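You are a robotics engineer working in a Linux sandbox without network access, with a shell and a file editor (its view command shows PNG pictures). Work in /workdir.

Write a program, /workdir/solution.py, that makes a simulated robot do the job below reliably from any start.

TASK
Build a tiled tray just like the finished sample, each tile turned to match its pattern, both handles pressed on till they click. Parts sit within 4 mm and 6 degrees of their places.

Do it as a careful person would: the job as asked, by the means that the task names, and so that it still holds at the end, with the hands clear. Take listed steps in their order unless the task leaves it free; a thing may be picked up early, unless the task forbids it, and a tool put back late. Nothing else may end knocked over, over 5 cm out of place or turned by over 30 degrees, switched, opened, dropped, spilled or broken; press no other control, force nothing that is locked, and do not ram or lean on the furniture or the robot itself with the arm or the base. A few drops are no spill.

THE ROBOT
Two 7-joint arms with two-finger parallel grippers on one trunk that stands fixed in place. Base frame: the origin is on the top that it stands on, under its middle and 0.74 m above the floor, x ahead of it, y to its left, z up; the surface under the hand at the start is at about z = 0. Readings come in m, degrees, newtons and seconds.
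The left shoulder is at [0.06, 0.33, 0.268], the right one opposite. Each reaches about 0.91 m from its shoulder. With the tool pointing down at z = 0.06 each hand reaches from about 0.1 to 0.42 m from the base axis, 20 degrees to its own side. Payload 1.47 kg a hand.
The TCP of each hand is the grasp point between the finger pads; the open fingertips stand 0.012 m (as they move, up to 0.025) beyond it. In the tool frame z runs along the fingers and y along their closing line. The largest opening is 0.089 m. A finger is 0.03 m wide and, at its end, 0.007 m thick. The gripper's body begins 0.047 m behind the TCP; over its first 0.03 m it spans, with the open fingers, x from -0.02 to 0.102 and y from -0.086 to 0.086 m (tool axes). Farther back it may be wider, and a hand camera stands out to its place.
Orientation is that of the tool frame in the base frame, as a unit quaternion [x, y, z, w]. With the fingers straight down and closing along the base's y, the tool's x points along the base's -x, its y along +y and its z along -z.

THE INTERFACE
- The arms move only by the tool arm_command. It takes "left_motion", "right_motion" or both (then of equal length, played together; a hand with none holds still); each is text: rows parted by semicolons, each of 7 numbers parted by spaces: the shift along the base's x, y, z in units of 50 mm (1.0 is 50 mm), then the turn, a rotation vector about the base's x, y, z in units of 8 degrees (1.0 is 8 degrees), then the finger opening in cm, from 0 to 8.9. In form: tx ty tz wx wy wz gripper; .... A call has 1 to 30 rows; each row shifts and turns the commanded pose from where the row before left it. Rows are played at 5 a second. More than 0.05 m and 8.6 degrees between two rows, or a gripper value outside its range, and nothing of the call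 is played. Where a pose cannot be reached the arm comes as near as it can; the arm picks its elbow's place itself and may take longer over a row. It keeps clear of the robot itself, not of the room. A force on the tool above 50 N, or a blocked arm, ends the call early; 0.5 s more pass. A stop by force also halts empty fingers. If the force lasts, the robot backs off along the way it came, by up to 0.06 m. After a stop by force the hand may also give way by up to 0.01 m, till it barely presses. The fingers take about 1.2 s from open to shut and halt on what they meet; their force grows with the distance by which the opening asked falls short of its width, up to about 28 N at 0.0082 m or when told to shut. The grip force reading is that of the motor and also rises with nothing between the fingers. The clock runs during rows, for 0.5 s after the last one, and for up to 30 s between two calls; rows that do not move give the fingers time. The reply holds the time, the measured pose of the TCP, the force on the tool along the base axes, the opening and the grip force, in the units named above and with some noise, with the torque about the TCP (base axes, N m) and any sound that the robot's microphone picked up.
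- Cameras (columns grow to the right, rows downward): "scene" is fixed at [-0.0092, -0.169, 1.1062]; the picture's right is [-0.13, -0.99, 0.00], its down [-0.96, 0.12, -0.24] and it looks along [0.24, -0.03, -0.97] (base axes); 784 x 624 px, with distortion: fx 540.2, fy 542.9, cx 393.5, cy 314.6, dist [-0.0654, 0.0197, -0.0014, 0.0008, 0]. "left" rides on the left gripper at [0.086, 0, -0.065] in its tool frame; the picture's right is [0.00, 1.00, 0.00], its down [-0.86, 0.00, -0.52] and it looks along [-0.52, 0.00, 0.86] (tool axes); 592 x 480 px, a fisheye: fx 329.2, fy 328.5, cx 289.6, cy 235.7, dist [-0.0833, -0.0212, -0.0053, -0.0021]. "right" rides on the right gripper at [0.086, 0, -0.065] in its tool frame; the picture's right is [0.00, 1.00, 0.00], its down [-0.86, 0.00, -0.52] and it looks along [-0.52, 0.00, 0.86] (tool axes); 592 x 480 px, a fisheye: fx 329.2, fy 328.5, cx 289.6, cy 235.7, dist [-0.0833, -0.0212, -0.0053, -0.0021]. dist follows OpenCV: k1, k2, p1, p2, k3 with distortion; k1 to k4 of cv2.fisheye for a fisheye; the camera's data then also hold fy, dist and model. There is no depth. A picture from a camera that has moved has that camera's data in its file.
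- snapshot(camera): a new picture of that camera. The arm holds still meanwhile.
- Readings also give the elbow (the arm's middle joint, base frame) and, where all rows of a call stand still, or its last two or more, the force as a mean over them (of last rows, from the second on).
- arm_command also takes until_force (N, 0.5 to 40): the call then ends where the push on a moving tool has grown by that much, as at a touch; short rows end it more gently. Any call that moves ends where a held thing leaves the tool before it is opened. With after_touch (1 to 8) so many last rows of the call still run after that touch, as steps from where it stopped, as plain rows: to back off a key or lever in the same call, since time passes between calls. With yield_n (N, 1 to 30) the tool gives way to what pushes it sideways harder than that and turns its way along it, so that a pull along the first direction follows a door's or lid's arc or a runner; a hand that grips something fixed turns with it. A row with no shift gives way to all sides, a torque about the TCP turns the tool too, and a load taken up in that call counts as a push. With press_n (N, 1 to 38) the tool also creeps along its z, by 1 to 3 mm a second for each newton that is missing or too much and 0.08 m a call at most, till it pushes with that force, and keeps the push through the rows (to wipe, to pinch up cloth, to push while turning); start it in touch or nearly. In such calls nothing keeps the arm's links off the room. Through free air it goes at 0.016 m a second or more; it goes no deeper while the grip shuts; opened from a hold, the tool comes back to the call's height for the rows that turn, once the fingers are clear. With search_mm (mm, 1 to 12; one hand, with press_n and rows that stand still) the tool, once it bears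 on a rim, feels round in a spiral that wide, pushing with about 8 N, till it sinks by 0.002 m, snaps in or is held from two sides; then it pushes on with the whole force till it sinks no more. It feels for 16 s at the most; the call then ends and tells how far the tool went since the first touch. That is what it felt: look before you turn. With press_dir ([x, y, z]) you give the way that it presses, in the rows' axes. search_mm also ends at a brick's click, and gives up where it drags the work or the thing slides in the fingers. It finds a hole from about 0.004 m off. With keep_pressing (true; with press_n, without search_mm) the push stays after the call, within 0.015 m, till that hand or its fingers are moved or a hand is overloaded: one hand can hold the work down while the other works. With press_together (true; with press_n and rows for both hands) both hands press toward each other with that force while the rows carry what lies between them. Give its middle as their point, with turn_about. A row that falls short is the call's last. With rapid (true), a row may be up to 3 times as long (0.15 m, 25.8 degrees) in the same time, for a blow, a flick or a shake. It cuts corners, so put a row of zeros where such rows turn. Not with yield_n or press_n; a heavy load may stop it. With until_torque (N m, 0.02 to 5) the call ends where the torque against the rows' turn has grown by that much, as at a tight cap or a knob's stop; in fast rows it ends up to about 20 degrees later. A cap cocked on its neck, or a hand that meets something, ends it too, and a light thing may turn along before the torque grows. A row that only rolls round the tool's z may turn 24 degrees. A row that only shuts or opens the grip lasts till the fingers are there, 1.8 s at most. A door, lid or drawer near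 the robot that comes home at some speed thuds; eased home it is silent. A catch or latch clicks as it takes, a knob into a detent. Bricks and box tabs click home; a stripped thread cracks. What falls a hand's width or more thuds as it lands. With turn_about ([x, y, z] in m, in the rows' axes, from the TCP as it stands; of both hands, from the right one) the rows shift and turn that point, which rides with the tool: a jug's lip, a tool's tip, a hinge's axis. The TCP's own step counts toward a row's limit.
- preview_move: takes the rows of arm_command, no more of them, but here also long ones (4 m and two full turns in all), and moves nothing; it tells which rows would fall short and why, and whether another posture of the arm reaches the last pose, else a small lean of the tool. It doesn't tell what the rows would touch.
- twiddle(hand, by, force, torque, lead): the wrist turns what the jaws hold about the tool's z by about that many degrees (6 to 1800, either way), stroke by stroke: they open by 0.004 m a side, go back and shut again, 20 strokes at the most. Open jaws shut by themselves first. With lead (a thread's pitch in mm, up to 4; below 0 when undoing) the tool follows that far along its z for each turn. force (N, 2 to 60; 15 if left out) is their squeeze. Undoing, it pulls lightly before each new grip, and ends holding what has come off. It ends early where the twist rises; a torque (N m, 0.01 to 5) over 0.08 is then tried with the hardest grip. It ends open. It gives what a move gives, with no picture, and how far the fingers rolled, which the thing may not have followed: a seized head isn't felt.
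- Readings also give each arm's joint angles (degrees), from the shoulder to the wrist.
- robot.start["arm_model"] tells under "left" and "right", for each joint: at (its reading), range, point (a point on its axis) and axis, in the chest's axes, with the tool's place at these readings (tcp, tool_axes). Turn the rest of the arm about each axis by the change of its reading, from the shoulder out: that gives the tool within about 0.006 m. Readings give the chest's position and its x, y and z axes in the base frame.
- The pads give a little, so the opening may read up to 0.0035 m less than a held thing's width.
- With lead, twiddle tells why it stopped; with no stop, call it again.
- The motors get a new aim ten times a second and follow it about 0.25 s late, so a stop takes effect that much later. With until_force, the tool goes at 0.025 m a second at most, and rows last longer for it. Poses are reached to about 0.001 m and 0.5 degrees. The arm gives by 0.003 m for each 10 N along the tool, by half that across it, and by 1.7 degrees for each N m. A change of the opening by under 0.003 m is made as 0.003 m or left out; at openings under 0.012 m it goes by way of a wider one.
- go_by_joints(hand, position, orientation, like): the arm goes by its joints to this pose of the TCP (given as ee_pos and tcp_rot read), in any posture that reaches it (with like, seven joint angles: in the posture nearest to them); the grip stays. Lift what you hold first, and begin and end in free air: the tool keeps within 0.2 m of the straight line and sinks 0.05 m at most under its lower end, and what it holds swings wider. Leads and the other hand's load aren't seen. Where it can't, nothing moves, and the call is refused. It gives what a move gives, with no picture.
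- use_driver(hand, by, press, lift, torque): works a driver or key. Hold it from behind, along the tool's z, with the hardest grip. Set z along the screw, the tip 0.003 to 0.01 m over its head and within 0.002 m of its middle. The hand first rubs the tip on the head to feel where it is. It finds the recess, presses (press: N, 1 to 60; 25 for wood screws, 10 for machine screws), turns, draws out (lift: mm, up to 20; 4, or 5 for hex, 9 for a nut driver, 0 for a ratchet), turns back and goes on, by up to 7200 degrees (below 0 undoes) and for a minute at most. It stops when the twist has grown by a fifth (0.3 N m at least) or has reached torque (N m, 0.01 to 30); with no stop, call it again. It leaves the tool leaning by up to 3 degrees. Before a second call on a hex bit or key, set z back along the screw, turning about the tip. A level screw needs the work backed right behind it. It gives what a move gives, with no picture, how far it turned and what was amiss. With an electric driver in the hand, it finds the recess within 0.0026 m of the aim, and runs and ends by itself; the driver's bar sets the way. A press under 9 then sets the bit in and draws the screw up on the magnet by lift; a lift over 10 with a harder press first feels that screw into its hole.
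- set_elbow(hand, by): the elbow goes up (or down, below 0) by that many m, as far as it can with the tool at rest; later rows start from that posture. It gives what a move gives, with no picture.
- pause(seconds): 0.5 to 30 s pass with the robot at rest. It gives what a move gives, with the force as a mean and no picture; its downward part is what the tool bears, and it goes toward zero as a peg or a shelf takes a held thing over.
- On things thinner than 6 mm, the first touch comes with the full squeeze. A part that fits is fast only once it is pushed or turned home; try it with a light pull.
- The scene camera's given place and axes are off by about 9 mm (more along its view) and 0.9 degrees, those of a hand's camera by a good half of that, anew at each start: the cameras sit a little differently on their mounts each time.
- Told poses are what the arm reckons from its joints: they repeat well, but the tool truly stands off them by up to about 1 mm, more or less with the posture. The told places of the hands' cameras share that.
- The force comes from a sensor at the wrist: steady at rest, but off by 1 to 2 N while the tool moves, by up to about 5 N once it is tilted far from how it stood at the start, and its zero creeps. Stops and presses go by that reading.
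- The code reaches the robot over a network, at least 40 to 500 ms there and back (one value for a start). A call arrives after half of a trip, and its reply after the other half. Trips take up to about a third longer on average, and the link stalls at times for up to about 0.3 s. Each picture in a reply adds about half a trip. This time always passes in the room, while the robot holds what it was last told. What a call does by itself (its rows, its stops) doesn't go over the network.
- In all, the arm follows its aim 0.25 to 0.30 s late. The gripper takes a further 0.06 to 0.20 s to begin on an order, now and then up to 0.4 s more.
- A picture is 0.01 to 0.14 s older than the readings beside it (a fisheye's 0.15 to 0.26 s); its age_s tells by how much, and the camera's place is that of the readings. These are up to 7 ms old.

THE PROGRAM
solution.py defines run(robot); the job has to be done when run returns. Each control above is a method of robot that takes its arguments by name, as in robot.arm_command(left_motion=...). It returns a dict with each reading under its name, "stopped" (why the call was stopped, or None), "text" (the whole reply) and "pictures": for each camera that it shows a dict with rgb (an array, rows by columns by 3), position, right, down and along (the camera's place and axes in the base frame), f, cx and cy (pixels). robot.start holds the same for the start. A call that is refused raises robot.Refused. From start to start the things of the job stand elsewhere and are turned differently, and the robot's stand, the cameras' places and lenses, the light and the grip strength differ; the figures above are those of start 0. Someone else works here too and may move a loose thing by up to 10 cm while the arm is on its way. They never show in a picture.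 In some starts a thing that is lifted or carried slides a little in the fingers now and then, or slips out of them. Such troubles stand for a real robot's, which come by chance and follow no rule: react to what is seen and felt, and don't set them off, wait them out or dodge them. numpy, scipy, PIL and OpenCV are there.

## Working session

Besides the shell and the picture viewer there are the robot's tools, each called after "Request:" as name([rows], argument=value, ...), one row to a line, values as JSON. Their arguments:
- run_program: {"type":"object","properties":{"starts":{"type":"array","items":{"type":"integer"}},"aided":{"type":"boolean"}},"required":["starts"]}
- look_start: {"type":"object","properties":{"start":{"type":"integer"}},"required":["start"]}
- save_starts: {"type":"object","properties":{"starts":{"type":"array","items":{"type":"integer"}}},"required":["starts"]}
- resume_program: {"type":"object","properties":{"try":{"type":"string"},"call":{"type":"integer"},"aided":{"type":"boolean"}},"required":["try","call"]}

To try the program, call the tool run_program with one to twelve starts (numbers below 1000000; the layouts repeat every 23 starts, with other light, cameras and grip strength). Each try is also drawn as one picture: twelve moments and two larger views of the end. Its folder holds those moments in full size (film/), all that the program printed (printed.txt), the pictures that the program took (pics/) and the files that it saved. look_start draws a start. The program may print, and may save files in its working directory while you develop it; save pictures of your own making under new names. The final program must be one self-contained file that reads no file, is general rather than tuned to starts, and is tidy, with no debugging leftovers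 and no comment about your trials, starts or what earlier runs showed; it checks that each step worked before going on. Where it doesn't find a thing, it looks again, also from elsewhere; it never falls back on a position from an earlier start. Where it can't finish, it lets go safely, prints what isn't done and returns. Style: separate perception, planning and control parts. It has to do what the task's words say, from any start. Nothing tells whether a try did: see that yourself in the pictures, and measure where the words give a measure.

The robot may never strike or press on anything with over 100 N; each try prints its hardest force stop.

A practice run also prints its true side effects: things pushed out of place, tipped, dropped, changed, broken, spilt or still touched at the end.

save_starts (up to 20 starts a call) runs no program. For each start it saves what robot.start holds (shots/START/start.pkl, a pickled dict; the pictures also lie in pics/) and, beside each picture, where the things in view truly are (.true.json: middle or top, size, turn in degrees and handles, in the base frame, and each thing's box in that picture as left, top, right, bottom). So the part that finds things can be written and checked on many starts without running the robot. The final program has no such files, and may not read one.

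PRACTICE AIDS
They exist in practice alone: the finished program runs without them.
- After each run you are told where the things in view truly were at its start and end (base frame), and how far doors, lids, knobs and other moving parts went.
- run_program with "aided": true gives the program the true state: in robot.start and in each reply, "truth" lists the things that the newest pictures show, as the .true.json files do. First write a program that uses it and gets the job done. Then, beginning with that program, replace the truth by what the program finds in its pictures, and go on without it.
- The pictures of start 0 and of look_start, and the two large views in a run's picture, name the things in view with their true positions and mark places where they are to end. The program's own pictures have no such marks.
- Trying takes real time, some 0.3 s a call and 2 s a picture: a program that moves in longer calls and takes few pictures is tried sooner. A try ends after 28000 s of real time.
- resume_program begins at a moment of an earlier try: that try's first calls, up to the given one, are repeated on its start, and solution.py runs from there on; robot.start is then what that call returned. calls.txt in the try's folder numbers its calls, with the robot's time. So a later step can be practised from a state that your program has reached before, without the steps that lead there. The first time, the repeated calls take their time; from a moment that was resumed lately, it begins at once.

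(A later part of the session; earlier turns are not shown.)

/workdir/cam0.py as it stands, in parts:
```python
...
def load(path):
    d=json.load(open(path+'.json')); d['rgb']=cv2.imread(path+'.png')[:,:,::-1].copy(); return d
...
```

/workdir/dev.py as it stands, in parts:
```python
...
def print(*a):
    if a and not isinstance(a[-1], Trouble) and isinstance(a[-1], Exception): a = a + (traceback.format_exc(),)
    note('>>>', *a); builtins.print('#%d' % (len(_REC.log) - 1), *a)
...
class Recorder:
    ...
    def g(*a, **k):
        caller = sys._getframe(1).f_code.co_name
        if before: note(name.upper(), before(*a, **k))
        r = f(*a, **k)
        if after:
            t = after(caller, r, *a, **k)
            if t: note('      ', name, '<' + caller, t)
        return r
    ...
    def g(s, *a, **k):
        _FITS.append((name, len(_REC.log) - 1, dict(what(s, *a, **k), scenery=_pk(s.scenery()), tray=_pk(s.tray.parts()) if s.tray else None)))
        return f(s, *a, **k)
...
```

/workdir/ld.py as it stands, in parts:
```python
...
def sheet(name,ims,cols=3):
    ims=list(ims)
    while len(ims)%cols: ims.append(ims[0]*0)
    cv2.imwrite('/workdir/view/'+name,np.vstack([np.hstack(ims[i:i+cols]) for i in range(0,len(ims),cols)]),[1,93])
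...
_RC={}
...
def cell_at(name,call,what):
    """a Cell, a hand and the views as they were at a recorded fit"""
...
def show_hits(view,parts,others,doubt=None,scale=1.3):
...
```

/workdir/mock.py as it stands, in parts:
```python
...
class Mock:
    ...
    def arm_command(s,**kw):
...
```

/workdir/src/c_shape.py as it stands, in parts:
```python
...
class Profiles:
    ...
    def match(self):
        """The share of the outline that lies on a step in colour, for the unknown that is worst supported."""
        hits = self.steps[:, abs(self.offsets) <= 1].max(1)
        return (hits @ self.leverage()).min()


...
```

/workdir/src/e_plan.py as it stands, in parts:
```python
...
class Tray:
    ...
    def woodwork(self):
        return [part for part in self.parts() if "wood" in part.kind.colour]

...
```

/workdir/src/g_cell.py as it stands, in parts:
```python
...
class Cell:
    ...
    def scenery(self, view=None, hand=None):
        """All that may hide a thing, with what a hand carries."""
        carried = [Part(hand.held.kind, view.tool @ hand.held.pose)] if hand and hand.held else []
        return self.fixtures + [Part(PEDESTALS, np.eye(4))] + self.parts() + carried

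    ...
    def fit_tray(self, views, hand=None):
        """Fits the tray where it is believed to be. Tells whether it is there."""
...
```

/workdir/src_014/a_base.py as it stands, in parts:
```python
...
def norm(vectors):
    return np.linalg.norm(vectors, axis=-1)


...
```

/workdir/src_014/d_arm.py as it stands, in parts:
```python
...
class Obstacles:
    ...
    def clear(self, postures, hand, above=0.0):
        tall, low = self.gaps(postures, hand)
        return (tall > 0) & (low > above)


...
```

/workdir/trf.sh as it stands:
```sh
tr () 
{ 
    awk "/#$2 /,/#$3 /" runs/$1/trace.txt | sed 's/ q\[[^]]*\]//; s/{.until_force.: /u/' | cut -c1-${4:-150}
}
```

```bash
cd /workdir; cat > t59.py <<'E'
import sys,re,numpy as np,glob
np.set_printoptions(precision=1,suppress=True,linewidth=170)
for f in sorted(glob.glob('runs/01[456]_*/trace.txt')):
    if '015_start18' in f: continue
    L=open(f).read().split('\n'); kind=None; out=''; first=False
    for i,l in enumerate(L):
        if l.startswith('PICK'): kind=l.split()[2][0] if 'tile' not in l else 'T'; first=True
        m=re.match(r'\s+#(\d+)',l)
        if m: c=int(m.group(1))
        if '<measure_held' in l and first:
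            first=False; g=re.findall(r'\[(.*?)\]',l); d=np.array(g[0].split(),float); w=np.array(g[1].split(),float)
            if kind=='T' and (np.linalg.norm(d)>2.3 or abs(w[1])>2.5):
                left=[x.split('[')[1].split(']')[0].split()[2] for x in L[i:i+12] if 'feel <lay' in x]
                out+='\n    #%d %s x%.1f z%.1f p%.1f left %s'%(c,l.split()[2],d[0],d[2],w[1],left[:1])
    if out: print(f[5:-10],out)
E
python t59.py | head -70
```

```text
016_start17 
    #303 m0.84 x1.1 z2.5 p-1.0 left ['1.05']
    #463 m0.86 x2.2 z1.0 p-0.3 left ['2.24']
    #506 m0.83 x0.1 z2.7 p-0.8 left []
    #579 m0.60 x0.2 z5.1 p-0.6 left []
016_start18 
    #149 m0.95 x2.5 z-0.9 p0.3 left ['1.66']
    #166 m0.96 x2.1 z-1.5 p0.2 left ['1.08']
016_start32 
    #150 m0.94 x2.1 z-1.9 p0.2 left ['1.95']
    #166 m0.95 x2.2 z-1.7 p0.3 left ['2.58']
016_start42 
    #207 m0.90 x2.0 z-2.5 p0.7 left ['2.49']
    #223 m0.92 x2.6 z-2.5 p0.4 left ['2.78']
    #325 m0.90 x1.7 z-1.8 p-0.4 left ['0.7']
016_start45 
    #330 m0.53 x-5.5 z5.2 p-3.2 left ['-0.41']
    #387 m0.90 x0.6 z3.4 p-0.3 left ['0.36']
016_start7 
    #147 m0.60 x2.6 z-2.2 p0.1 left ['0.99']
    #211 m0.60 x2.7 z-1.5 p-0.6 left ['2.14']
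    #227 m0.97 x0.4 z2.4 p3.3 left ['-0.09']
    #259 m0.97 x0.5 z2.1 p3.4 left ['0.07']
    #411 m0.17 x-10.5 z8.3 p7.4 left []
    #462 m0.97 x0.3 z0.7 p-3.4 left ['1.46']
```

```bash
cd /workdir; . trf.sh; tr 016_start17 1064 1116 | grep "loose \|Setb" | cut -c1-100; python - <<'E'
import pickle
log=pickle.load(open('runs/016_start17/log.pkl','rb'))
print(log[1095][1]['right_motion'][:100], log[1095][1]['right_motion'].count(';')+1); print([l for l in log[1095][2]['text'].split('\n') if not l.startswith(('left','chest'))])
for i in range(1098,1116):
    if log[i][0]=='go_by_joints': print(i+1,log[i][2]['right_ee_pos'])
E
```

```text
>>> Setback: the fingers met something on their way down
          loose short rail [ 343.73 -568.61   10.15] y95.32 t0.0
          loose short rail [ 148.53 -631.45   10.28] y176.21 t0.0
          loose handle [ 464.74 -490.28    6.26] y-104.55 t95.0
          loose handle [ 298.7  -717.35    5.87] y159.41 t95.0
          loose corner tile [ 314.15 -310.45   21.96] y-178.19 t2.6
          loose corner tile [ 407.36 -141.1    24.61] y2.18 t0.7
          loose border tile [ 419.23 -243.4     9.49] y2.30 t0.1
          loose corner tile [ 436.5  -427.28   13.45] y-30.57 t1.8
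       fit_loose <pick m0.98 corner tile [ 315.87 -311.52   18.44] y-177.60 t0.1 moved [ 1.72 -1.07 
>>> Setback: a corner tile is not in the right hand
          loose short rail [ 148.11 -631.52   10.92] y176.28 t0.0
          loose short rail [ 358.2  -107.6     9.78] y2.46 t0.0
          loose handle [ 463.68 -491.2     6.51] y-104.67 t95.0
          loose handle [ 298.44 -715.78    5.42] y158.12 t95.0
          loose corner tile [  64.17 -698.58   14.71] y179.66 t0.6
          loose corner tile [ 411.36 -136.52   22.87] y2.76 t1.1
          loose border tile [ 413.76 -186.47   22.08] y2.31 t1.9
          loose corner tile [ 440.62 -431.12    9.45] y-29.11 t0.1
          loose corner tile [ 304.9  -139.24   22.58] y91.78 t0.5
>>> Setback: no hand can take a short rail
0.00000 0.00000 -0.05778 0.00000 -0.00000 -0.00000 4.00000;0.00000 0.00000 -0.05778 0.00000 -0.00000 9
['t: 2298.2', 'right_ee_pos: [0.0606, -0.7019, 0.0329]', 'right_tcp_rot: [1.0, -0.001, 0.005, -0.001]', 'right_contact_force: [0.6, 0.4, 3.1]', 'right_torque: [-0.03, 0.29, 0.0]', 'right_gripper_width: 0.0399', 'right_gripper_force: 3.5', 'right_joint angles: [-73.2, 5.4, -16.3, 149.2, 4.9, 25.9, -93.8]', 'right_elbow: [0.0679, -0.4081, 0.5552]', "right joints allow a turn about the tool's z of: [310.0, -80.0]", 'stops so far: 1, the hardest at 88 N', 'stopped in row 9 (right hand): the force on the tool passed its limit at 88 N (the readings are from after the stop); the commanded pose is now the measured one']
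1100 [0.3973, -0.3943, 0.2331]
1101 [0.2335, 0.0655, 0.2566]
1103 [0.401, 0.0226, 0.2546]
1105 [0.2428, -0.2251, 0.2543]
1107 [0.3987, -0.2122, 0.2565]
1109 [0.4373, -0.4326, 0.2568]
1111 [0.3833, -0.6342, 0.2541]
1113 [0.1908, -0.6478, 0.2567]
1115 [0.1996, -0.4766, 0.2537]
```

```bash
cd /workdir; cat > t60.py <<'E'
exec(open('/workdir/ld.py').read())
ims=[]
for a in sys.argv[1:]:
    run,calls=a.split(':')
    for call in calls.split(','):
        c,h,v=cell_at(run,int(call),'fit_tray'); c.fit_tray(v,h)
        ims.append(show_hits(v[0],c.tray.woodwork(),c.scenery(v[0],h),scale=1.1))
    _RC.clear()
sheet('a.jpg',ims,2)
E
grep -B1 "<fit_tray" runs/016_start14/trace.txt | tail -12 | cut -c1-80; python t60.py 016_start14:989,1020; cat runs/016*/trace.txt | grep -o "<fit_tray m0.[0-7]." | sort | uniq -c | tr '\n' ' '
```

```text
--
   #986 snap 284
       fit_outlines <fit_tray m0.98 moved [-0.72  1.14 -0.03] -0.05
--
   #989 snap 285
       fit_outlines <fit_tray m0.61 moved [ 1.61 -0.41  0.26] 0.23
--
   #1017 snap 293
       fit_outlines <fit_tray m0.98 moved [0.77 0.42 0.1 ] -0.00
--
   #1020 snap 294
       fit_outlines <fit_tray m0.29 moved [-0.12  0.45 -0.02] -0.19
      1 <fit_tray m0.29       1 <fit_tray m0.61       1 <fit_tray m0.65       1 <fit_tray m0.71       1 <fit_tray m0.74       1 <fit_tray m0.76       1 <fit_tray m0.77       3 <fit_tray m0.78       1 <fit_tray m0.79 
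```

View /workdir/view/a.jpg

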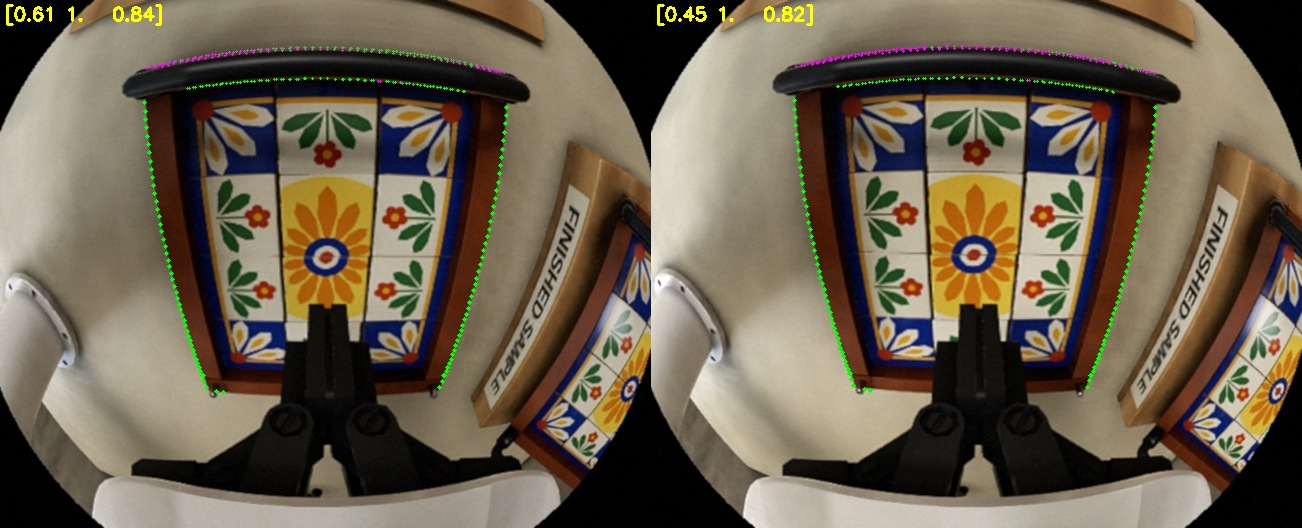

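```bash
cd /workdir; cp solution.py sol_016.py; cp -r src src_016; cat > solution.py <<'E'
def run(robot):
    def go(dx,dy,dz,n,hold=0,**k):
        rows=["%.4f %.4f %.4f 0 0 0 0"%(dx/50/n,dy/50/n,dz/50/n)]*n+["0 0 0 0 0 0 0"]*hold
        r=robot.arm_command(right_motion=";".join(rows),**k)
        print(dz,r['right_ee_pos'],r['right_contact_force'],r.get('heard'),(r['stopped'] or '')[:70]); return r
    go(0,0,-8,4)
    for i in range(3): go(0,0,-3,3,2)
    for i in range(10):
        r=go(0,0,-1,2,2)
        if r['stopped'] or r.get('heard'): break
    go(0,0,20,5)
E
```

```text
(no output)
```

Request:
resume_program(try="016_start14", call=990)

```text
start 14: the program ran to its end; ended at 1690 s after 15 calls; force stops 0; side effects: none; picture: runs/017_start14/film.png
truly, at the start (base frame, m): tray bottom middle [0.321, -0.205, 0.02], turned -7.0 degrees; corner tile middle [0.285, 0.048, 0.013], turned -87.0 degrees; border tile middle [0.2, 0.048, 0.013], turned -4.0 degrees; border tile middle [0.457, 0.05, 0.013], turned 177.0 degrees; corner tile middle [0.455, 0.135, 0.013], turned -2.0 degrees; border tile middle [0.37, 0.135, 0.013], turned -91.0 degrees; flower tile middle [0.285, -0.039, 0.013], turned 0.0 degrees; flower tile middle [0.37, 0.048, 0.013], turned 3.0 degrees; border tile middle [0.2, 0.135, 0.013], turned -92.0 degrees; corner tile middle [0.285, 0.135, 0.013], turned 1.0 degrees; border tile middle [0.2, -0.039, 0.013], turned 93.0 degrees; border tile middle [0.448, -0.035, 0.013], turned -179.0 degrees; corner tile middle [0.37, -0.043, 0.013], turned 7.0 degrees; long rail middle [0.294, -0.348, 0.01], turned 6.0 degrees; short rail middle [0.17, -0.51, 0.01], turned -152.0 degrees; long rail middle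 [0.271, -0.412, 0.01], turned 7.0 degrees
truly, at the end (base frame, m): tray bottom middle [0.363, -0.217, 0.02], turned -87.0 degrees; corner tile middle [0.307, -0.138, 0.013], turned 2.0 degrees; border tile middle [0.366, -0.294, 0.013], turned -176.0 degrees; border tile middle [0.416, -0.24, 0.013], turned -87.0 degrees; corner tile middle [0.41, -0.14, 0.013], turned -87.0 degrees; border tile middle [0.359, -0.142, 0.013], turned 4.0 degrees; flower tile middle [0.365, -0.242, 0.013], turned 94.0 degrees; flower tile middle [0.361, -0.192, 0.013], turned -86.0 degrees; border tile middle [0.413, -0.19, 0.013], turned -87.0 degrees; corner tile middle [0.418, -0.29, 0.013], turned -177.0 degrees; border tile middle [0.313, -0.252, 0.013], turned 93.0 degrees; border tile middle [0.309, -0.188, 0.013], turned 93.0 degrees; corner tile middle [0.317, -0.308, 0.013], turned 94.0 degrees; long rail middle [0.448, -0.213, 0.018], turned -87.0 degrees; short rail middle [0.371, -0.327, 0.039], turned -176.0 degrees; long rail middle [0.278, -0.222, 0.018], turned -87.0 degrees
-8 [0.3546, -0.1052, 0.1071] [-0.7, 0.0, 1.4] None 
-3 [0.3544, -0.1048, 0.1071] [-2.4, -0.3, 6.3] None 
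-3 [0.3547, -0.1038, 0.1068] [-3.8, -0.8, 12.4] None 
-3 [0.355, -0.1036, 0.1066] [-7.1, -1.0, 19.3] None 
-1 [0.3552, -0.1034, 0.1066] [-8.1, -1.4, 21.6] None 
-1 [0.3554, -0.1031, 0.1064] [-8.9, -1.9, 24.2] None 
-1 [0.3556, -0.1028, 0.1064] [-10.0, -2.6, 26.5] None 
-1 [0.3559, -0.1027, 0.1063] [-9.5, -2.1, 27.8] None 
-1 [0.356, -0.1021, 0.1061] [-8.8, -3.1, 29.5] None 
-1 [0.3562, -0.1021, 0.1061] [-9.9, -2.0, 31.3] None 
-1 [0.3565, -0.1017, 0.106] [-9.2, -3.0, 33.2] None 
-1 [0.3568, -0.1014, 0.1062] [-8.6, -2.9, 32.7] None 
-1 [0.357, -0.1013, 0.1062] [-8.4, -2.6, 34.4] None 
-1 [0.3572, -0.1009, 0.1061] [-9.5, -2.7, 36.5] None 
20 [0.3537, -0.1056, 0.1075] [0.4, 0.3, -0.9] None
```

```bash
cd /workdir; cp sol_016.py solution.py; cat > t61.py <<'E'
import sys,re,numpy as np,glob
from scipy.optimize import minimize
data=[]
for f in sorted(glob.glob('runs/01[56]_*/trace.txt')):
    if '015_start18' in f: continue
    seq=None; nl=0
    for l in open(f):
        if l.startswith('FILL'): kind=l[5]
        if l.startswith('MOUNT'): seq=[]; nl+=1
        if 'heights <find' in l and seq is not None:
            v=float(l.split('[')[1].split(']')[0].split()[0]); seq.append(v<-3)
            if v<-3: data.append((kind if nl>1 else 'f',len(seq)-1)); seq=None
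k=np.arange(40); S=.55*np.sqrt(k)[:,None]*np.c_[np.cos(2.4*k),np.sin(2.4*k)]
E=np.random.default_rng(0).normal(size=(4000,2))
def nll(p,idx):
    e=E*np.abs(p[2:4])+p[:2]; P=1/(1+np.exp((np.linalg.norm(e[:,None]-S,axis=2)-p[4])/.15))
    first=(np.cumprod(np.c_[np.ones(len(e)),1-P[:,:-1]],1)*P).mean(0)
    return -np.log(first[idx]+1e-4).sum()
for kinds in ('f','ls','h'):
    idx=[i for kd,i in data if kd in kinds]; print(kinds,sorted(idx))
    for R in (.6,.8,1.,1.2):
        r=minimize(lambda p:nll(np.r_[p,R],idx),[-1,-.1,.7,.5],method='Nelder-Mead'); print('  R',R,r.x.round(2),round(r.fun,1))
E
python t61.py
```

```text
f [0, 0, 0, 0, 0, 0, 0, 0, 0, 1, 1, 4]
  R 0.6 [-0.36 -0.    0.3  -0.  ] 9.1
  R 0.8 [-0.5  -0.04  0.37 -0.  ] 8.8
  R 1.0 [-0.66 -0.04  0.42  0.  ] 8.7
  R 1.2 [-0.85 -0.04  0.45 -0.  ] 8.7
ls [0, 0, 0, 0, 0, 0, 0, 0, 0, 0, 0, 0, 0, 1, 1, 1, 1, 1, 2, 4, 4, 4, 4, 4, 4, 4, 4, 4, 4, 4, 4, 4, 7, 7, 9]
  R 0.6 [-0.72 -0.19  0.39  0.32] 53.0
  R 0.8 [-0.89 -0.26  0.41  0.4 ] 51.0
  R 1.0 [-1.08 -0.32  0.43  0.47] 50.8
  R 1.2 [-1.27 -0.39  0.45  0.52] 50.7
h [0, 1, 1, 4, 4, 7, 7, 9, 9, 9, 9, 12]
  R 0.6 [-1.17 -0.07  0.38  0.73] 24.9
  R 0.8 [-1.36 -0.08  0.38  0.82] 24.1
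  R 1.0 [-1.57 -0.09  0.4   0.9 ] 24.1
  R 1.2 [-1.77 -0.1   0.41  0.97] 24.2
```

```bash
cd /workdir; ls; wc -l src/*; cat src/a_base.py src/b_parts.py
```

```text
__pycache__
build.sh
cal4.pkl
cam0.py
cams.pkl
dev.py
edit.py
exp1.py
exp2.py
k0.py
k1.py
k2.py
lay.py
ld.py
mkworld.py
mock.py
mont.py
montage.py
o1.txt
o2.txt
pics
pins.py
pp.pkl
proto.py
replay.py
runs
sample.pkl
shots
sol_016.py
solution.py
src
src_008
src_009
src_014
src_016
start0
t1.py
t10.py
t11.py
t12.py
t13.py
t14.py
t15.py
t16.py
t17.py
t18.py
t19.py
t2.py
t20.py
t21.py
t22.py
t23.py
t24.py
t25.py
t26.py
t27.py
t28.py
t29.py
t29b.py
t3.py
t30.py
t31.py
t32.py
t33.py
t34.py
t35.py
t36.py
t37.py
t38.py
t39.py
t4.py
t40.py
t41.py
t42.py
t43.py
t44.py
t45.py
t46.py
t47.py
t48.py
t49.py
t5.py
t50.py
t51.py
t52.py
t53.py
t54.py
t55.py
t56.py
t57.py
t58.py
t59.py
t6.py
t60.py
t61.py
t7.py
t8.py
tb.sh
trf.sh
view
worlds.pkl
x1.py
x2.py
x3.py
x4.py
xlib.py
   193 src/a_base.py
   133 src/b_parts.py
   219 src/c_see.py
   242 src/c_shape.py
   285 src/d_arm.py
   300 src/e_plan.py
   128 src/f_hand.py
   233 src/g_cell.py
   458 src/h_build.py
  2191 total
"""Builds the tiled tray: long rails, twelve tiles, short rails, two handles.

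The file has five parts: geometry, what is known of the parts, perception, planning and control.
Lengths are in metres and angles in radians unless a name says otherwise. Poses are 4 x 4 matrices.
"""
import functools
import itertools

import cv2
import numpy as np
from numpy.linalg import inv as inverse
from scipy.optimize import least_squares
from scipy.sparse.csgraph import dijkstra
from scipy.spatial.transform import Rotation

# ======================================================================================
# Geometry
# ======================================================================================

MM = 0.001
DEG = np.pi / 180
X, Y, Z = np.eye(3)


def pose(position=(0, 0, 0), rotvec=(0, 0, 0)):
    matrix = np.eye(4)
    matrix[:3, :3] = cv2.Rodrigues(np.array(rotvec, float))[0]
    matrix[:3, 3] = position
    return matrix


def shift(x=0.0, y=0.0, z=0.0):
    return pose((x, y, z))


def turn(axis, angle):
    return pose(rotvec=axis * angle)


def flat_pose(x, y, z, yaw):
    return pose((x, y, z), (0, 0, yaw))


def apply(matrix, points):
    return np.asarray(points, float) @ matrix[:3, :3].T + matrix[:3, 3]


def rotvec_of(matrix):
    return Rotation.from_matrix(matrix[:3, :3]).as_rotvec()


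def yaw_of(matrix):
    return np.arctan2(matrix[1, 0], matrix[0, 0])


def tilt_of(matrix):
    return np.arccos(np.clip(matrix[2, 2], -1, 1))


def wrap(angle, period=2 * np.pi):
    return (angle + period / 2) % period - period / 2


def norm(vectors):
    return np.linalg.norm(vectors, axis=-1)


def unit(vectors):
    return vectors / np.maximum(norm(vectors), 1e-12)[..., None]


def gap_between(a, b):
    """Distance and angle from pose a to pose b."""
    return norm(a[:3, 3] - b[:3, 3]), norm(rotvec_of(inverse(a) @ b))


def blend(a, b, share):
    """The pose that lies that share of the straight way from a to b."""
    result = pose(rotvec=share * rotvec_of(b @ inverse(a))) @ a
    result[:3, 3] = a[:3, 3] + share * (b[:3, 3] - a[:3, 3])
    return result


def tool_pose(position, yaw, pitch=0.0):
    """Tool pointing down with its camera facing along yaw; pitch turns the camera's gaze downward."""
    return pose(position, (0, 0, yaw)) @ turn(Y, pitch + np.pi)


def grid(xs, ys, z=0.0):
    return np.stack(np.broadcast_arrays(np.asarray(xs)[:, None], np.asarray(ys)[None, :], z), -1)


def rotations(axis, angles):
    cross = np.cross(np.eye(3), axis)
    angles = np.asarray(angles)[..., None, None]
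    return np.eye(3) + np.sin(angles) * cross + (1 - np.cos(angles)) * cross @ cross


def rotate(matrices, vectors):
    return (matrices @ np.asarray(vectors)[..., None])[..., 0]


def unrotate(matrices, vectors):
    return rotate(np.swapaxes(matrices, -1, -2), vectors)


def dot(a, b):
    return np.sum(a * b, -1)


def angle_about(axis, a, b):
    """The turn about an axis that takes a toward b."""
    return np.arctan2(dot(axis, np.cross(a, b)), dot(a, b) - dot(a, axis) * dot(b, axis))


def angles_giving(axis, a, b, product):
    """Both turns of a about an axis after which its dot product with b is as asked (nan if none)."""
    along = dot(a, axis) * dot(b, axis)
    with np.errstate(invalid="ignore", divide="ignore"):
        spread = np.arccos((product - along) / (norm(np.cross(axis, a)) * norm(np.cross(axis, b))))
    return angle_about(axis, a, b) + spread, angle_about(axis, a, b) - spread


def beads(radius, *corners, step=0.04):
    """Spheres (x, y, z, radius) strung along a polyline."""
    corners = np.array(corners, float)
    lines = [np.linspace(a, b, int(norm(b - a) / step) + 1, endpoint=False) for a, b in zip(corners, corners[1:])]
    centres = np.vstack(lines + [corners[-1:]])
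    return np.c_[centres, np.full(len(centres), radius)]


def moved_spheres(matrix, spheres):
    return np.c_[apply(matrix, spheres[:, :3]), spheres[:, 3]]


class Solid:
    """A convex prism: a counter-clockwise outline in the xy plane of a frame, drawn out along its z."""

    def __init__(self, frame, outline, length):
        outline = np.array(outline, float)
        count = len(outline)
        low, high = (apply(frame, np.c_[outline, np.full(count, z)]) for z in (-length / 2, length / 2))
        this, after = np.arange(count), np.roll(np.arange(count), -1)
        self.frame, self.half = frame, np.append(abs(outline).max(0), length / 2)
        self.corners = np.vstack([low, high])
        self.normals = np.vstack([unit(np.cross(low[after] - low, frame[:3, 2])), -frame[:3, 2], frame[:3, 2]])
        self.offsets = dot(self.normals, np.vstack([low, low[:1], high[:1]]))
        self.edges = np.stack([np.vstack([low[after], low, high]), np.vstack([high[after], low[after], high[after]])], 1)
        self.faces = np.c_[np.tile(this, 3), np.r_[after, np.full(count, count), np.full(count, count + 1)]]

    def outline(self, eye):
        """The edges that bound the solid as seen from an eye, and the outward normals of their planes of sight."""
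        facing = self.normals @ eye > self.offsets
        edges = self.edges[facing[self.faces[:, 0]] != facing[self.faces[:, 1]]]
        outward = unit(np.cross(edges[:, 0] - eye, edges[:, 1] - eye))
        return edges, outward * np.sign(outward @ (eye - self.frame[:3, 3]))[:, None]

    def overlaps(self, eye, points):
        """Whether the lines of sight through points meet the solid."""
        return ((points - eye) @ self.outline(eye)[1].T < 0).all(-1)

    def hides(self, eye, points):
        facing = self.normals @ eye > self.offsets
        behind = (points @ self.normals[facing].T < self.offsets[facing] - 0.3 * MM).all(-1)
        return behind & self.overlaps(eye, points) & facing.any()


def block(xs, ys, zs, frame=np.eye(4)):
    """A box from its extents in mm."""
    centre, size = np.mean([xs, ys, zs], 1) * MM, np.ptp([xs, ys, zs], axis=1) * MM
    return Solid(frame @ shift(*centre), np.array([(1, 1), (-1, 1), (-1, -1), (1, -1)]) * size[:2] / 2, size[2])


def circle(x, y, radius, count=16):
    angles = np.arange(count) * 2 * np.pi / count
    return np.c_[x + radius * np.cos(angles), y + radius * np.sin(angles)]


def rod(a, b, diameter):
    """A round bar between two points with the same y, in mm."""
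    a, b = np.array(a) * MM, np.array(b) * MM
    frame = pose((a + b) / 2, Y * np.arctan2(b[0] - a[0], b[2] - a[2]))
    return Solid(frame, circle(0, 0, 1.01 * diameter * MM / 2), norm(b - a))


def box_gaps(points, frames, halves):
    """Signed distances from points [..., 3] to boxes: [..., boxes]."""
    axes = frames[:, :3, :3]
    local = (points @ axes.transpose(1, 0, 2).reshape(3, -1)).reshape(*points.shape[:-1], -1, 3)
    beyond = abs(local - unrotate(axes, frames[:, :3, 3])) - halves
    return norm(np.maximum(beyond, 0)) + np.minimum(beyond.max(-1), 0)


# ======================================================================================
# The parts, the finished tray, the gripper and the bench
# ======================================================================================

BLUE, GOLD, WHITE, RED = (.04, .12, .62), (.92, .66, .14), (.92, .92, .88), (.78, .16, .08)
GREEN, ORANGE, YELLOW = (.13, .42, .17), (.88, .45, .08), (.95, .80, .22)


def petal(x, y, degrees, start, end, half_width):
    outline = [(start + (end - start) * s, half_width * w)
               for s, w in ((0, 0), (.53, 1), (.84, .85), (1, 0), (.84, -.85), (.53, -1))]
    return np.array(outline) @ rotations(Z, degrees * DEG)[:2, :2].T + (x, y)


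def stripe(x0, x1, y0=-30, y1=30):
    return np.array([(x0, y0), (x1, y0), (x1, y1), (x0, y1)], float)


def corner_pattern():
    shapes = [(BLUE, stripe(-30, 30)), (GOLD, stripe(13.4, 16.5, -30, 16.5)), (GOLD, stripe(-30, 16.5, 13.4, 16.5))]
    for degrees in (192.75, 225, 257.25):
        shapes += [(WHITE, petal(13, 13, degrees, 5.4, 39, 5.8)), (GOLD, petal(13, 13, degrees, 14.9, 30.8, 2.5))]
    return shapes + [(RED, circle(12.5, 12.5, 6, 48))]


def border_pattern():
    shapes = [(WHITE, stripe(-30, 30)), (GOLD, stripe(13.3, 30)), (BLUE, stripe(16.55, 30)),
              (GREEN, stripe(-11, 9.9, -.42, .42))]
    shapes += [(GREEN, petal(9.9, 0, 180 + degrees, 3.4, 24.75, 3.75)) for degrees in (-66, -33, 33, 66)]
    shapes += [(RED, circle(-14.05 + y, -x, 2.87, 48)) for x, y in circle(0, 0, 4.48, 5)]
    return shapes + [(GOLD, circle(-14.05, 0, 2.47, 48))]


def flower_pattern():
    shapes = [(WHITE, stripe(-30, 30)), (YELLOW, circle(25.2, 0, 49, 96)), (ORANGE, petal(25.2, 0, 180, 8.4, 44.2, 5.3))]
    for degrees, length, half_width in ((25, 38, 4.7), (50, 28.9, 3.8), (75, 25.9, 3.6)):
        shapes += [(ORANGE, petal(25.2, 0, 180 + side * degrees, 8.4, length, half_width)) for side in (1, -1)]
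    return shapes + [(colour, circle(25.2, 0, radius, 48)) for colour, radius in ((BLUE, 13), (WHITE, 7.8), (RED, 4.1))]


def painted(shapes):
    """A tile's face at two pixels a millimetre, indexed [x, y]."""
    face = np.zeros((500, 500, 3), np.float32)
    for colour, outline in shapes:
        cv2.fillPoly(face, [np.round(((outline[:, ::-1] + 25) * 10 - 0.5) * 16).astype(np.int32)], colour, shift=4)
    return cv2.resize(face, (100, 100), interpolation=cv2.INTER_AREA)


class Kind:
    """The shape and look of a sort of part, in its own frame: x along it, z up as it sits in the tray."""

    def __init__(self, name, colour, plain, shiny=(), face=None):
        self.name, self.colour, self.face = name, colour, face
        self.plain, self.solids = plain, [*plain, *shiny]
        self.corners = np.vstack([solid.corners for solid in self.solids])
        self.length, self.width, self.height = np.ptp(self.corners, axis=0)


class Part:
    def __init__(self, kind, placement):
        self.kind, self.pose = kind, placement

    def corners(self):
        return apply(self.pose, self.kind.corners)

    def resting(self, height=0.0):
        """The same part with its lowest point at a height."""
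        return Part(self.kind, shift(z=height - self.corners()[:, 2].min()) @ self.pose)


def boxes_of(parts):
    solids = [(part.pose @ solid.frame, solid.half) for part in parts for solid in part.kind.solids]
    return tuple(np.array(column) for column in zip(*solids))


def rail_kind(name, length, tongue):
    end = length / 2
    return Kind(name, "dark wood", [block((17 - end, end - 17), (-8, 8), (-10, 10)), block((-end, end), (-8, 8), tongue)])


def handle_kind():
    solids = [rod((-53, 0, 0), (53, 0, 0), 10.5)]
    for side in (1, -1):
        solids += [rod((side * x0, 0, -z0), (side * x1, 0, -z1), diameter) for x0, z0, x1, z1, diameter in (
            (51.7, -0.2, 80.6, 8.8, 10.5), (78.5, 7.5, 85, 14, 10.5), (84.5, 12, 84.5, 25, 10.5), (84.5, 24, 84.5, 40, 16))]
    return Kind("handle", "black", solids)


TILE_BLOCK = block((-25, 25), (-25, 25), (-9, 0))
CORNER, BORDER, FLOWER = TILES = [Kind(name, "glaze", [TILE_BLOCK], face=painted(shapes)) for name, shapes in (
    ("corner tile", corner_pattern()), ("border tile", border_pattern()), ("flower tile", flower_pattern()))]
LONG_RAIL, SHORT_RAIL = RAILS = rail_kind("long rail", 235, (-10, 0)), rail_kind("short rail", 185, (0, 10))
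HANDLE = handle_kind()
PIN_PLACES = [(x, y) for x in (109.5, -109.5) for y in (84.5, -84.5)]
PIN_TOP = 31 * MM
BOARD = Kind("tray bottom", "light wood", [block((-117.5, 117.5), (-92.5, 92.5), (-8, 0))],
             [rod((x, y, 0), (x, y, PIN_TOP / MM), 5) for x, y in PIN_PLACES])
TILE_ON_RACK = 17 * MM


def fingertip(opening):
    """How far the fingertips stand beyond the TCP: the fingers swing on links."""
    return np.sqrt(0.055 ** 2 - (opening / 2 - 0.009) ** 2) - 0.0293


def gripper_kind(opening):
    """The gripper in the tool frame, a little enlarged: what it hides from its camera."""
    tip, half = fingertip(opening) / MM, opening / 2 / MM
    solids = [block((-30, 44), (-46, 46), (-150, -41))]
    for side in (1, -1):
        solids += [block((-17, 17), side * np.array([half - 1.5, half + out]), (tip - back, tip - front))
                   for out, front, back in ((10, -2, 20), (14, 12, 45), (26, 34, 60), (44, 48, 90))]
    return Kind("gripper", "black", solids)


# The bench, in a frame under the middle of the tile rack's width.
RACK_X = 0.33
BENCH_TOP = np.array([(-0.1, -0.865), (0.74, 0.17)])
RACK = Kind("rack", "light wood", [block((168, 490), (y - 16, y + 16), (0, 8)) for y in (-86, 0, 86)]
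            + [block((325, 334), (-86, 86), (0, 8))])
SAMPLE = shift(0.606, -0.295, 0.1225) @ turn(Y, -55 * DEG) @ turn(Z, 90 * DEG)
FIXTURES = Kind("fixtures", "", [
    block((765, 1000), (-1200, 1500), (0, 1500)),    # back wall
    block((-600, 1000), (-1200, -890), (0, 1500)),   # side wall
    block((518, 690), (-432, -158), (0, 44)),        # the sample's stand
    block((-119, 119), (-94, 94), (-60, 21), SAMPLE),
    *(block((x - 8, x + 8), (-half, half), (20, top), SAMPLE) for x in (109.5, -109.5) for half, top in ((92, 54), (60, 66))),
    block((160, 480), (180, 500), (0, 55)),          # a board with food
    block((100, 750), (500, 1500), (0, 170)),        # a pot and more beside it
    block((560, 750), (380, 1500), (0, 300))])       # a sign
PEDESTALS = Kind("arm bases and mast", "", [rod((x, y, 0), (x, y, height), diameter) for x, y, height, diameter in (
    (60, 330, 330, 100), (60, -330, 330, 100), (0, 0, 110, 100))])
```

```bash
cd /workdir; cat src/c_see.py
```

```text
# ======================================================================================
# Perception: pictures, tiles and the cameras' mounts
# ======================================================================================

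NOMINAL_MOUNT = shift(.08625, 0, -.0647) @ turn(Y, -31.13 * DEG) @ turn(Z, 90 * DEG)
TILE_GRID = grid(np.arange(100) - 49.5, np.arange(100) - 49.5) * 0.5 * MM


class Camera:
    """What is learnt of a hand's camera: how it sits on the tool, and the colour in which it shows the bench."""

    def __init__(self):
        self.mount = NOMINAL_MOUNT
        self.white = np.ones(3, np.float32)
        self.calibrated = False


class View:
    """A picture of a hand's fisheye camera, with the pose of the tool when it was taken."""

    def __init__(self, picture, camera, position, opening):
        self.picture, self.camera, self.focal = picture, camera, picture["f"]
        self.rgb = picture["rgb"].astype(np.float32) / 255
        axes = Rotation.from_matrix(np.array([picture["right"], picture["down"], picture["along"]]).T).as_matrix()
        self.tool = shift(*position)
        self.tool[:3, :3] = axes @ NOMINAL_MOUNT[:3, :3].T
        self.gripper = Part(gripper_kind(opening), self.tool)

    @property
    def eye(self):
        return (self.tool @ self.camera.mount)[:3, 3]

    def project(self, points, mount=None):
        local = apply(inverse(self.tool @ (self.camera.mount if mount is None else mount)), points)
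        radius = norm(local[..., :2]) + 1e-12
        angle = np.minimum(np.arctan2(radius, local[..., 2]), 1.2)
        scale = angle * np.polyval([*self.picture["dist"][::-1], 1], angle ** 2) / radius
        lens = self.picture
        return local[..., :2] * scale[..., None] * (lens["f"], lens["fy"]) + (lens["cx"], lens["cy"])

    def colours_at(self, pixels):
        """Colours at a 2-D array of pixels, relative to the bench's colour."""
        rgb = cv2.remap(self.rgb, np.float32(pixels), None, cv2.INTER_LINEAR, borderMode=cv2.BORDER_REPLICATE)
        return rgb / self.camera.white

    def colours(self, points):
        return self.colours_at(self.project(points))

    def sees(self, points, others=()):
        """Whether points lie in the picture, hidden neither by the gripper nor by other parts."""
        pixels = self.project(points)
        height, width = self.rgb.shape[:2]
        seen = ((pixels > 4) & (pixels < (width - 5, height - 5))).all(-1)
        seen &= norm(pixels - (self.picture["cx"], self.picture["cy"])) < 0.87 * self.focal
        for part in (self.gripper, *others):
            if seen.any():
                seen[seen] = ~hidden_by(part, self.eye, points[seen])
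        return seen


def hidden_by(part, eye, points):
    eye, points = apply(inverse(part.pose), eye), apply(inverse(part.pose), points)
    low, high = np.minimum(points.min(0), eye), np.maximum(points.max(0), eye)
    hidden = np.zeros(len(points), bool)
    for solid in part.kind.solids:
        if (solid.corners.min(0) < high).all() and (solid.corners.max(0) > low).all():
            hidden |= solid.hides(eye, points)
    return hidden


class Doubt:
    """How far a pose may be off: standard deviations along and about the axes of a frame."""

    def __init__(self, shifts_mm, turns_degrees, frame=None):
        self.spread = np.r_[np.array(shifts_mm) * MM, np.array(turns_degrees) * DEG]
        self.frame = frame

    def frame_for(self, part):
        return flat_pose(*part.pose[:3, 3], yaw_of(part.pose)) if self.frame is None else self.frame

    def motions(self, frame, points):
        """How points move for each of the six unknowns, taken in standard deviations: [n, 6, 3]."""
        axes = frame[:3, :3].T
        turns = np.cross(axes, (points - frame[:3, 3])[:, None])
        return np.concatenate([np.broadcast_to(axes, turns.shape), turns], 1) * self.spread[:, None]

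    def change(self, frame, unknowns):
        step = unknowns * self.spread
        return frame @ pose(step[:3], step[3:]) @ inverse(frame)


def flat_doubt(shift_mm, turn_degrees):
    """For a thing that lies level at a known height."""
    return Doubt((shift_mm, shift_mm, 0.4), (0.1, 0.1, turn_degrees))


def fit_tile(view, tile, doubt, others=()):
    """Moves a tile till its pattern matches the picture. Gives the tile and how well it matches."""
    frame, start, placement, unknowns = doubt.frame_for(tile), tile.pose, tile.pose, np.zeros(6)
    for blur in (6, 4, 2.5, 1.5, 1.2, 1.2):
        points = apply(placement, TILE_GRID)
        seen = np.kron(view.sees(points[2::4, 2::4], others), np.ones((4, 4), np.uint8))
        seen = cv2.erode(seen, np.ones((5, 5)), borderValue=0, iterations=2)[::2, ::2] > 0
        if seen.mean() < 0.35 or (view.eye - placement[:3, 3]) @ placement[:3, 2] < 0:
            return tile, 0.0
        pixel = norm(view.eye - placement[:3, 3]) / view.focal / (0.5 * MM)
        face = cv2.GaussianBlur(tile.kind.face, (0, 0), np.hypot(0.9 * pixel, blur), borderType=cv2.BORDER_REPLICATE)
        shown = cv2.GaussianBlur(view.colours(points), (0, 0), blur, borderType=cv2.BORDER_REPLICATE)[::2, ::2][seen]
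        points, expected = points[::2, ::2][seen], face[::2, ::2][seen]
        x, y = TILE_GRID[::2, ::2][seen][:, :2].T * 40
        shading = np.c_[x * 0 + 1, x, y, x * x, x * y, y * y]
        # Glare on the glaze veils the pattern, so its strength may vary over the tile.
        tinted = expected @ np.linalg.lstsq(np.c_[expected, shading], shown, rcond=None)[0][:3]
        terms = np.c_[expected, shading, tinted.mean(1)[:, None] * shading[:, 1:3]]
        solve = np.linalg.pinv(terms)
        tint = solve @ shown
        rest = shown - terms @ tint
        slopes = np.stack([g[::2, ::2][seen] @ tint[:3] for g in np.gradient(face, 0.5 * MM, axis=(0, 1))], 1)
        motions, sight = doubt.motions(frame, points) @ placement[:3, :3], (points - view.eye) @ placement[:3, :3]
        slides = motions[..., :2] - motions[..., 2:] * (sight[:, :2] / sight[:, 2:])[:, None]
        effects = -(slides @ slopes).reshape(len(points), -1)
        effects = (effects - terms @ (solve @ effects)).reshape(-1, 6, 3).transpose(1, 0, 2).reshape(6, -1)
        noise = 40 * rest.var() + 1e-6
        unknowns += np.linalg.solve(effects @ effects.T / noise + np.eye(6), effects @ rest.ravel() / noise - unknowns)
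        placement = doubt.change(frame, unknowns) @ start
    return Part(tile.kind, placement), likeness(shown, expected, shading)


def likeness(shown, expected, shading):
    """The lower of the correlations in brightness and in hue, once smooth shading is taken out of both."""
    mix = np.array([[.33, .33, .33], [.7, -.7, 0], [.4, .4, -.8]]).T
    shown, expected = ((c - shading @ np.linalg.lstsq(shading, c, rcond=None)[0]) @ mix for c in (shown, expected))
    return min(np.sum(a * b) / np.sqrt((np.sum(a * a) + 1e-4 * len(a)) * np.sum(b * b))
               for a, b in ((shown[:, :1], expected[:, :1]), (shown[:, 1:], expected[:, 1:])))


def tile_guesses(view, centre, reach, kinds):
    """Tiles whose pattern roughly shows within reach of a point, at that point's height; the likeliest first."""
    step = 2.5 * MM
    count = int((reach + 0.03) / step)
    fine = (np.arange(-2 * count, 2 * count) + 0.5) * step / 2
    faces = [(kind, quarter, np.ascontiguousarray(np.rot90(cv2.resize(kind.face[5:-5, 5:-5], (18, 18),
              interpolation=cv2.INTER_AREA), quarter))) for kind in kinds for quarter in range(4)]
    guesses = []
    for yaw in np.arange(0, 90, 11.25) * DEG:
        frame = flat_pose(*centre, yaw)
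        plane = view.colours(apply(frame, grid(fine, fine)))
        plane = cv2.resize(plane, None, fx=0.5, fy=0.5, interpolation=cv2.INTER_AREA)
        scores = np.array([cv2.matchTemplate(plane, face, cv2.TM_CCOEFF_NORMED) for _, _, face in faces])
        best = scores.max(0)
        for i, j in np.argwhere((best > 0.45) & (best == cv2.dilate(best, np.ones((9, 9))))):
            kind, quarter, _ = faces[scores[:, i, j].argmax()]
            place = frame @ flat_pose((i + 9 - count) * step, (j + 9 - count) * step, 0, quarter * np.pi / 2)
            if norm(place[:3, 3] - centre) < reach:
                guesses.append((best[i, j], Part(kind, place)))
    return apart([tile for _, tile in sorted(guesses, key=lambda guess: -guess[0])], 0.015)


def apart(parts, distance):
    """The parts that keep a distance from all kept before them."""
    kept = []
    for part in parts:
        if all(norm(part.pose[:2, 3] - other.pose[:2, 3]) > distance for other in kept):
            kept.append(part)
    return kept


GOOD_TILE_MATCH = 0.78


def find_tiles(view, centre, reach, kinds=TILES, doubt=flat_doubt(5, 10), others=()):
    fits = [fit_tile(view, guess, doubt, others) for guess in tile_guesses(view, centre, reach, kinds)]
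    return apart([tile for tile, match in sorted(fits, key=lambda fit: -fit[1]) if match > GOOD_TILE_MATCH], 0.04)


def calibrate(camera, views, centre):
    """Finds the mount for which the tiles about a point lie in the same places in all views. Tells whether it is sure."""
    sightings = []
    for view in views:
        sightings += [(view, tile) for tile in find_tiles(view, centre, 0.2)]
    for _ in range(2):
        if len(sightings) < 12:
            return False
        tiles = apart([tile for _, tile in sightings], 0.04)
        places = np.array([tile.pose[:3, 3] for tile in tiles])
        owners = [norm(places - tile.pose[:3, 3]).argmin() for _, tile in sightings]
        pixels = [view.project(tile.pose[:3, 3]) for view, tile in sightings]

        def mount_of(unknowns):
            return NOMINAL_MOUNT @ pose(unknowns[:3], unknowns[3:6])

        def misses(unknowns):
            mount = mount_of(unknowns)
            points = np.c_[unknowns[7:].reshape(-1, 2), np.full(len(tiles), TILE_ON_RACK + unknowns[6])]
            seen = {view: view.project(points, mount) for view in views}
            errors = [seen[view][owner] - pixel for (view, _), owner, pixel in zip(sightings, owners, pixels)]
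            return np.r_[np.ravel(errors), unknowns[:7] / np.array([.02, .02, .02, .04, .04, .04, .001])]

        found = least_squares(misses, np.r_[np.zeros(7), places[:, :2].ravel()], x_scale=MM, loss="soft_l1", f_scale=0.4)
        camera.mount = mount_of(found.x)
        errors = norm(found.fun[:-7].reshape(-1, 2))
        places[:, :2], places[:, 2] = found.x[7:].reshape(-1, 2), TILE_ON_RACK
        fits = [(view, *fit_tile(view, Part(tile.kind, flat_pose(*places[owner], yaw_of(tile.pose))), flat_doubt(2, 3)))
                for (view, tile), owner, error in zip(sightings, owners, errors) if error < 3]
        sightings = [(view, tile) for view, tile, match in fits if match > GOOD_TILE_MATCH]
    turn_doubt = 0.5 * np.sqrt(np.diag(np.linalg.pinv(found.jac.T @ found.jac))[3:6].max())
    return len(sightings) >= 12 and np.median(errors) < 0.8 and turn_doubt < 0.1 * DEG


def bench_colour(views):
    """The commonest bright colour of the bench's top."""
    samples = []
    for view in views:
        points = grid(np.arange(0.1, 0.72, 0.01), view.eye[1] + np.arange(-0.3, 0.3, 0.01))
        samples.append((view.colours(points) * view.camera.white)[view.sees(points)])
    samples = np.vstack(samples)
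    return np.median(samples[samples.sum(1) > np.quantile(samples.sum(1), 0.45)], axis=0)
```

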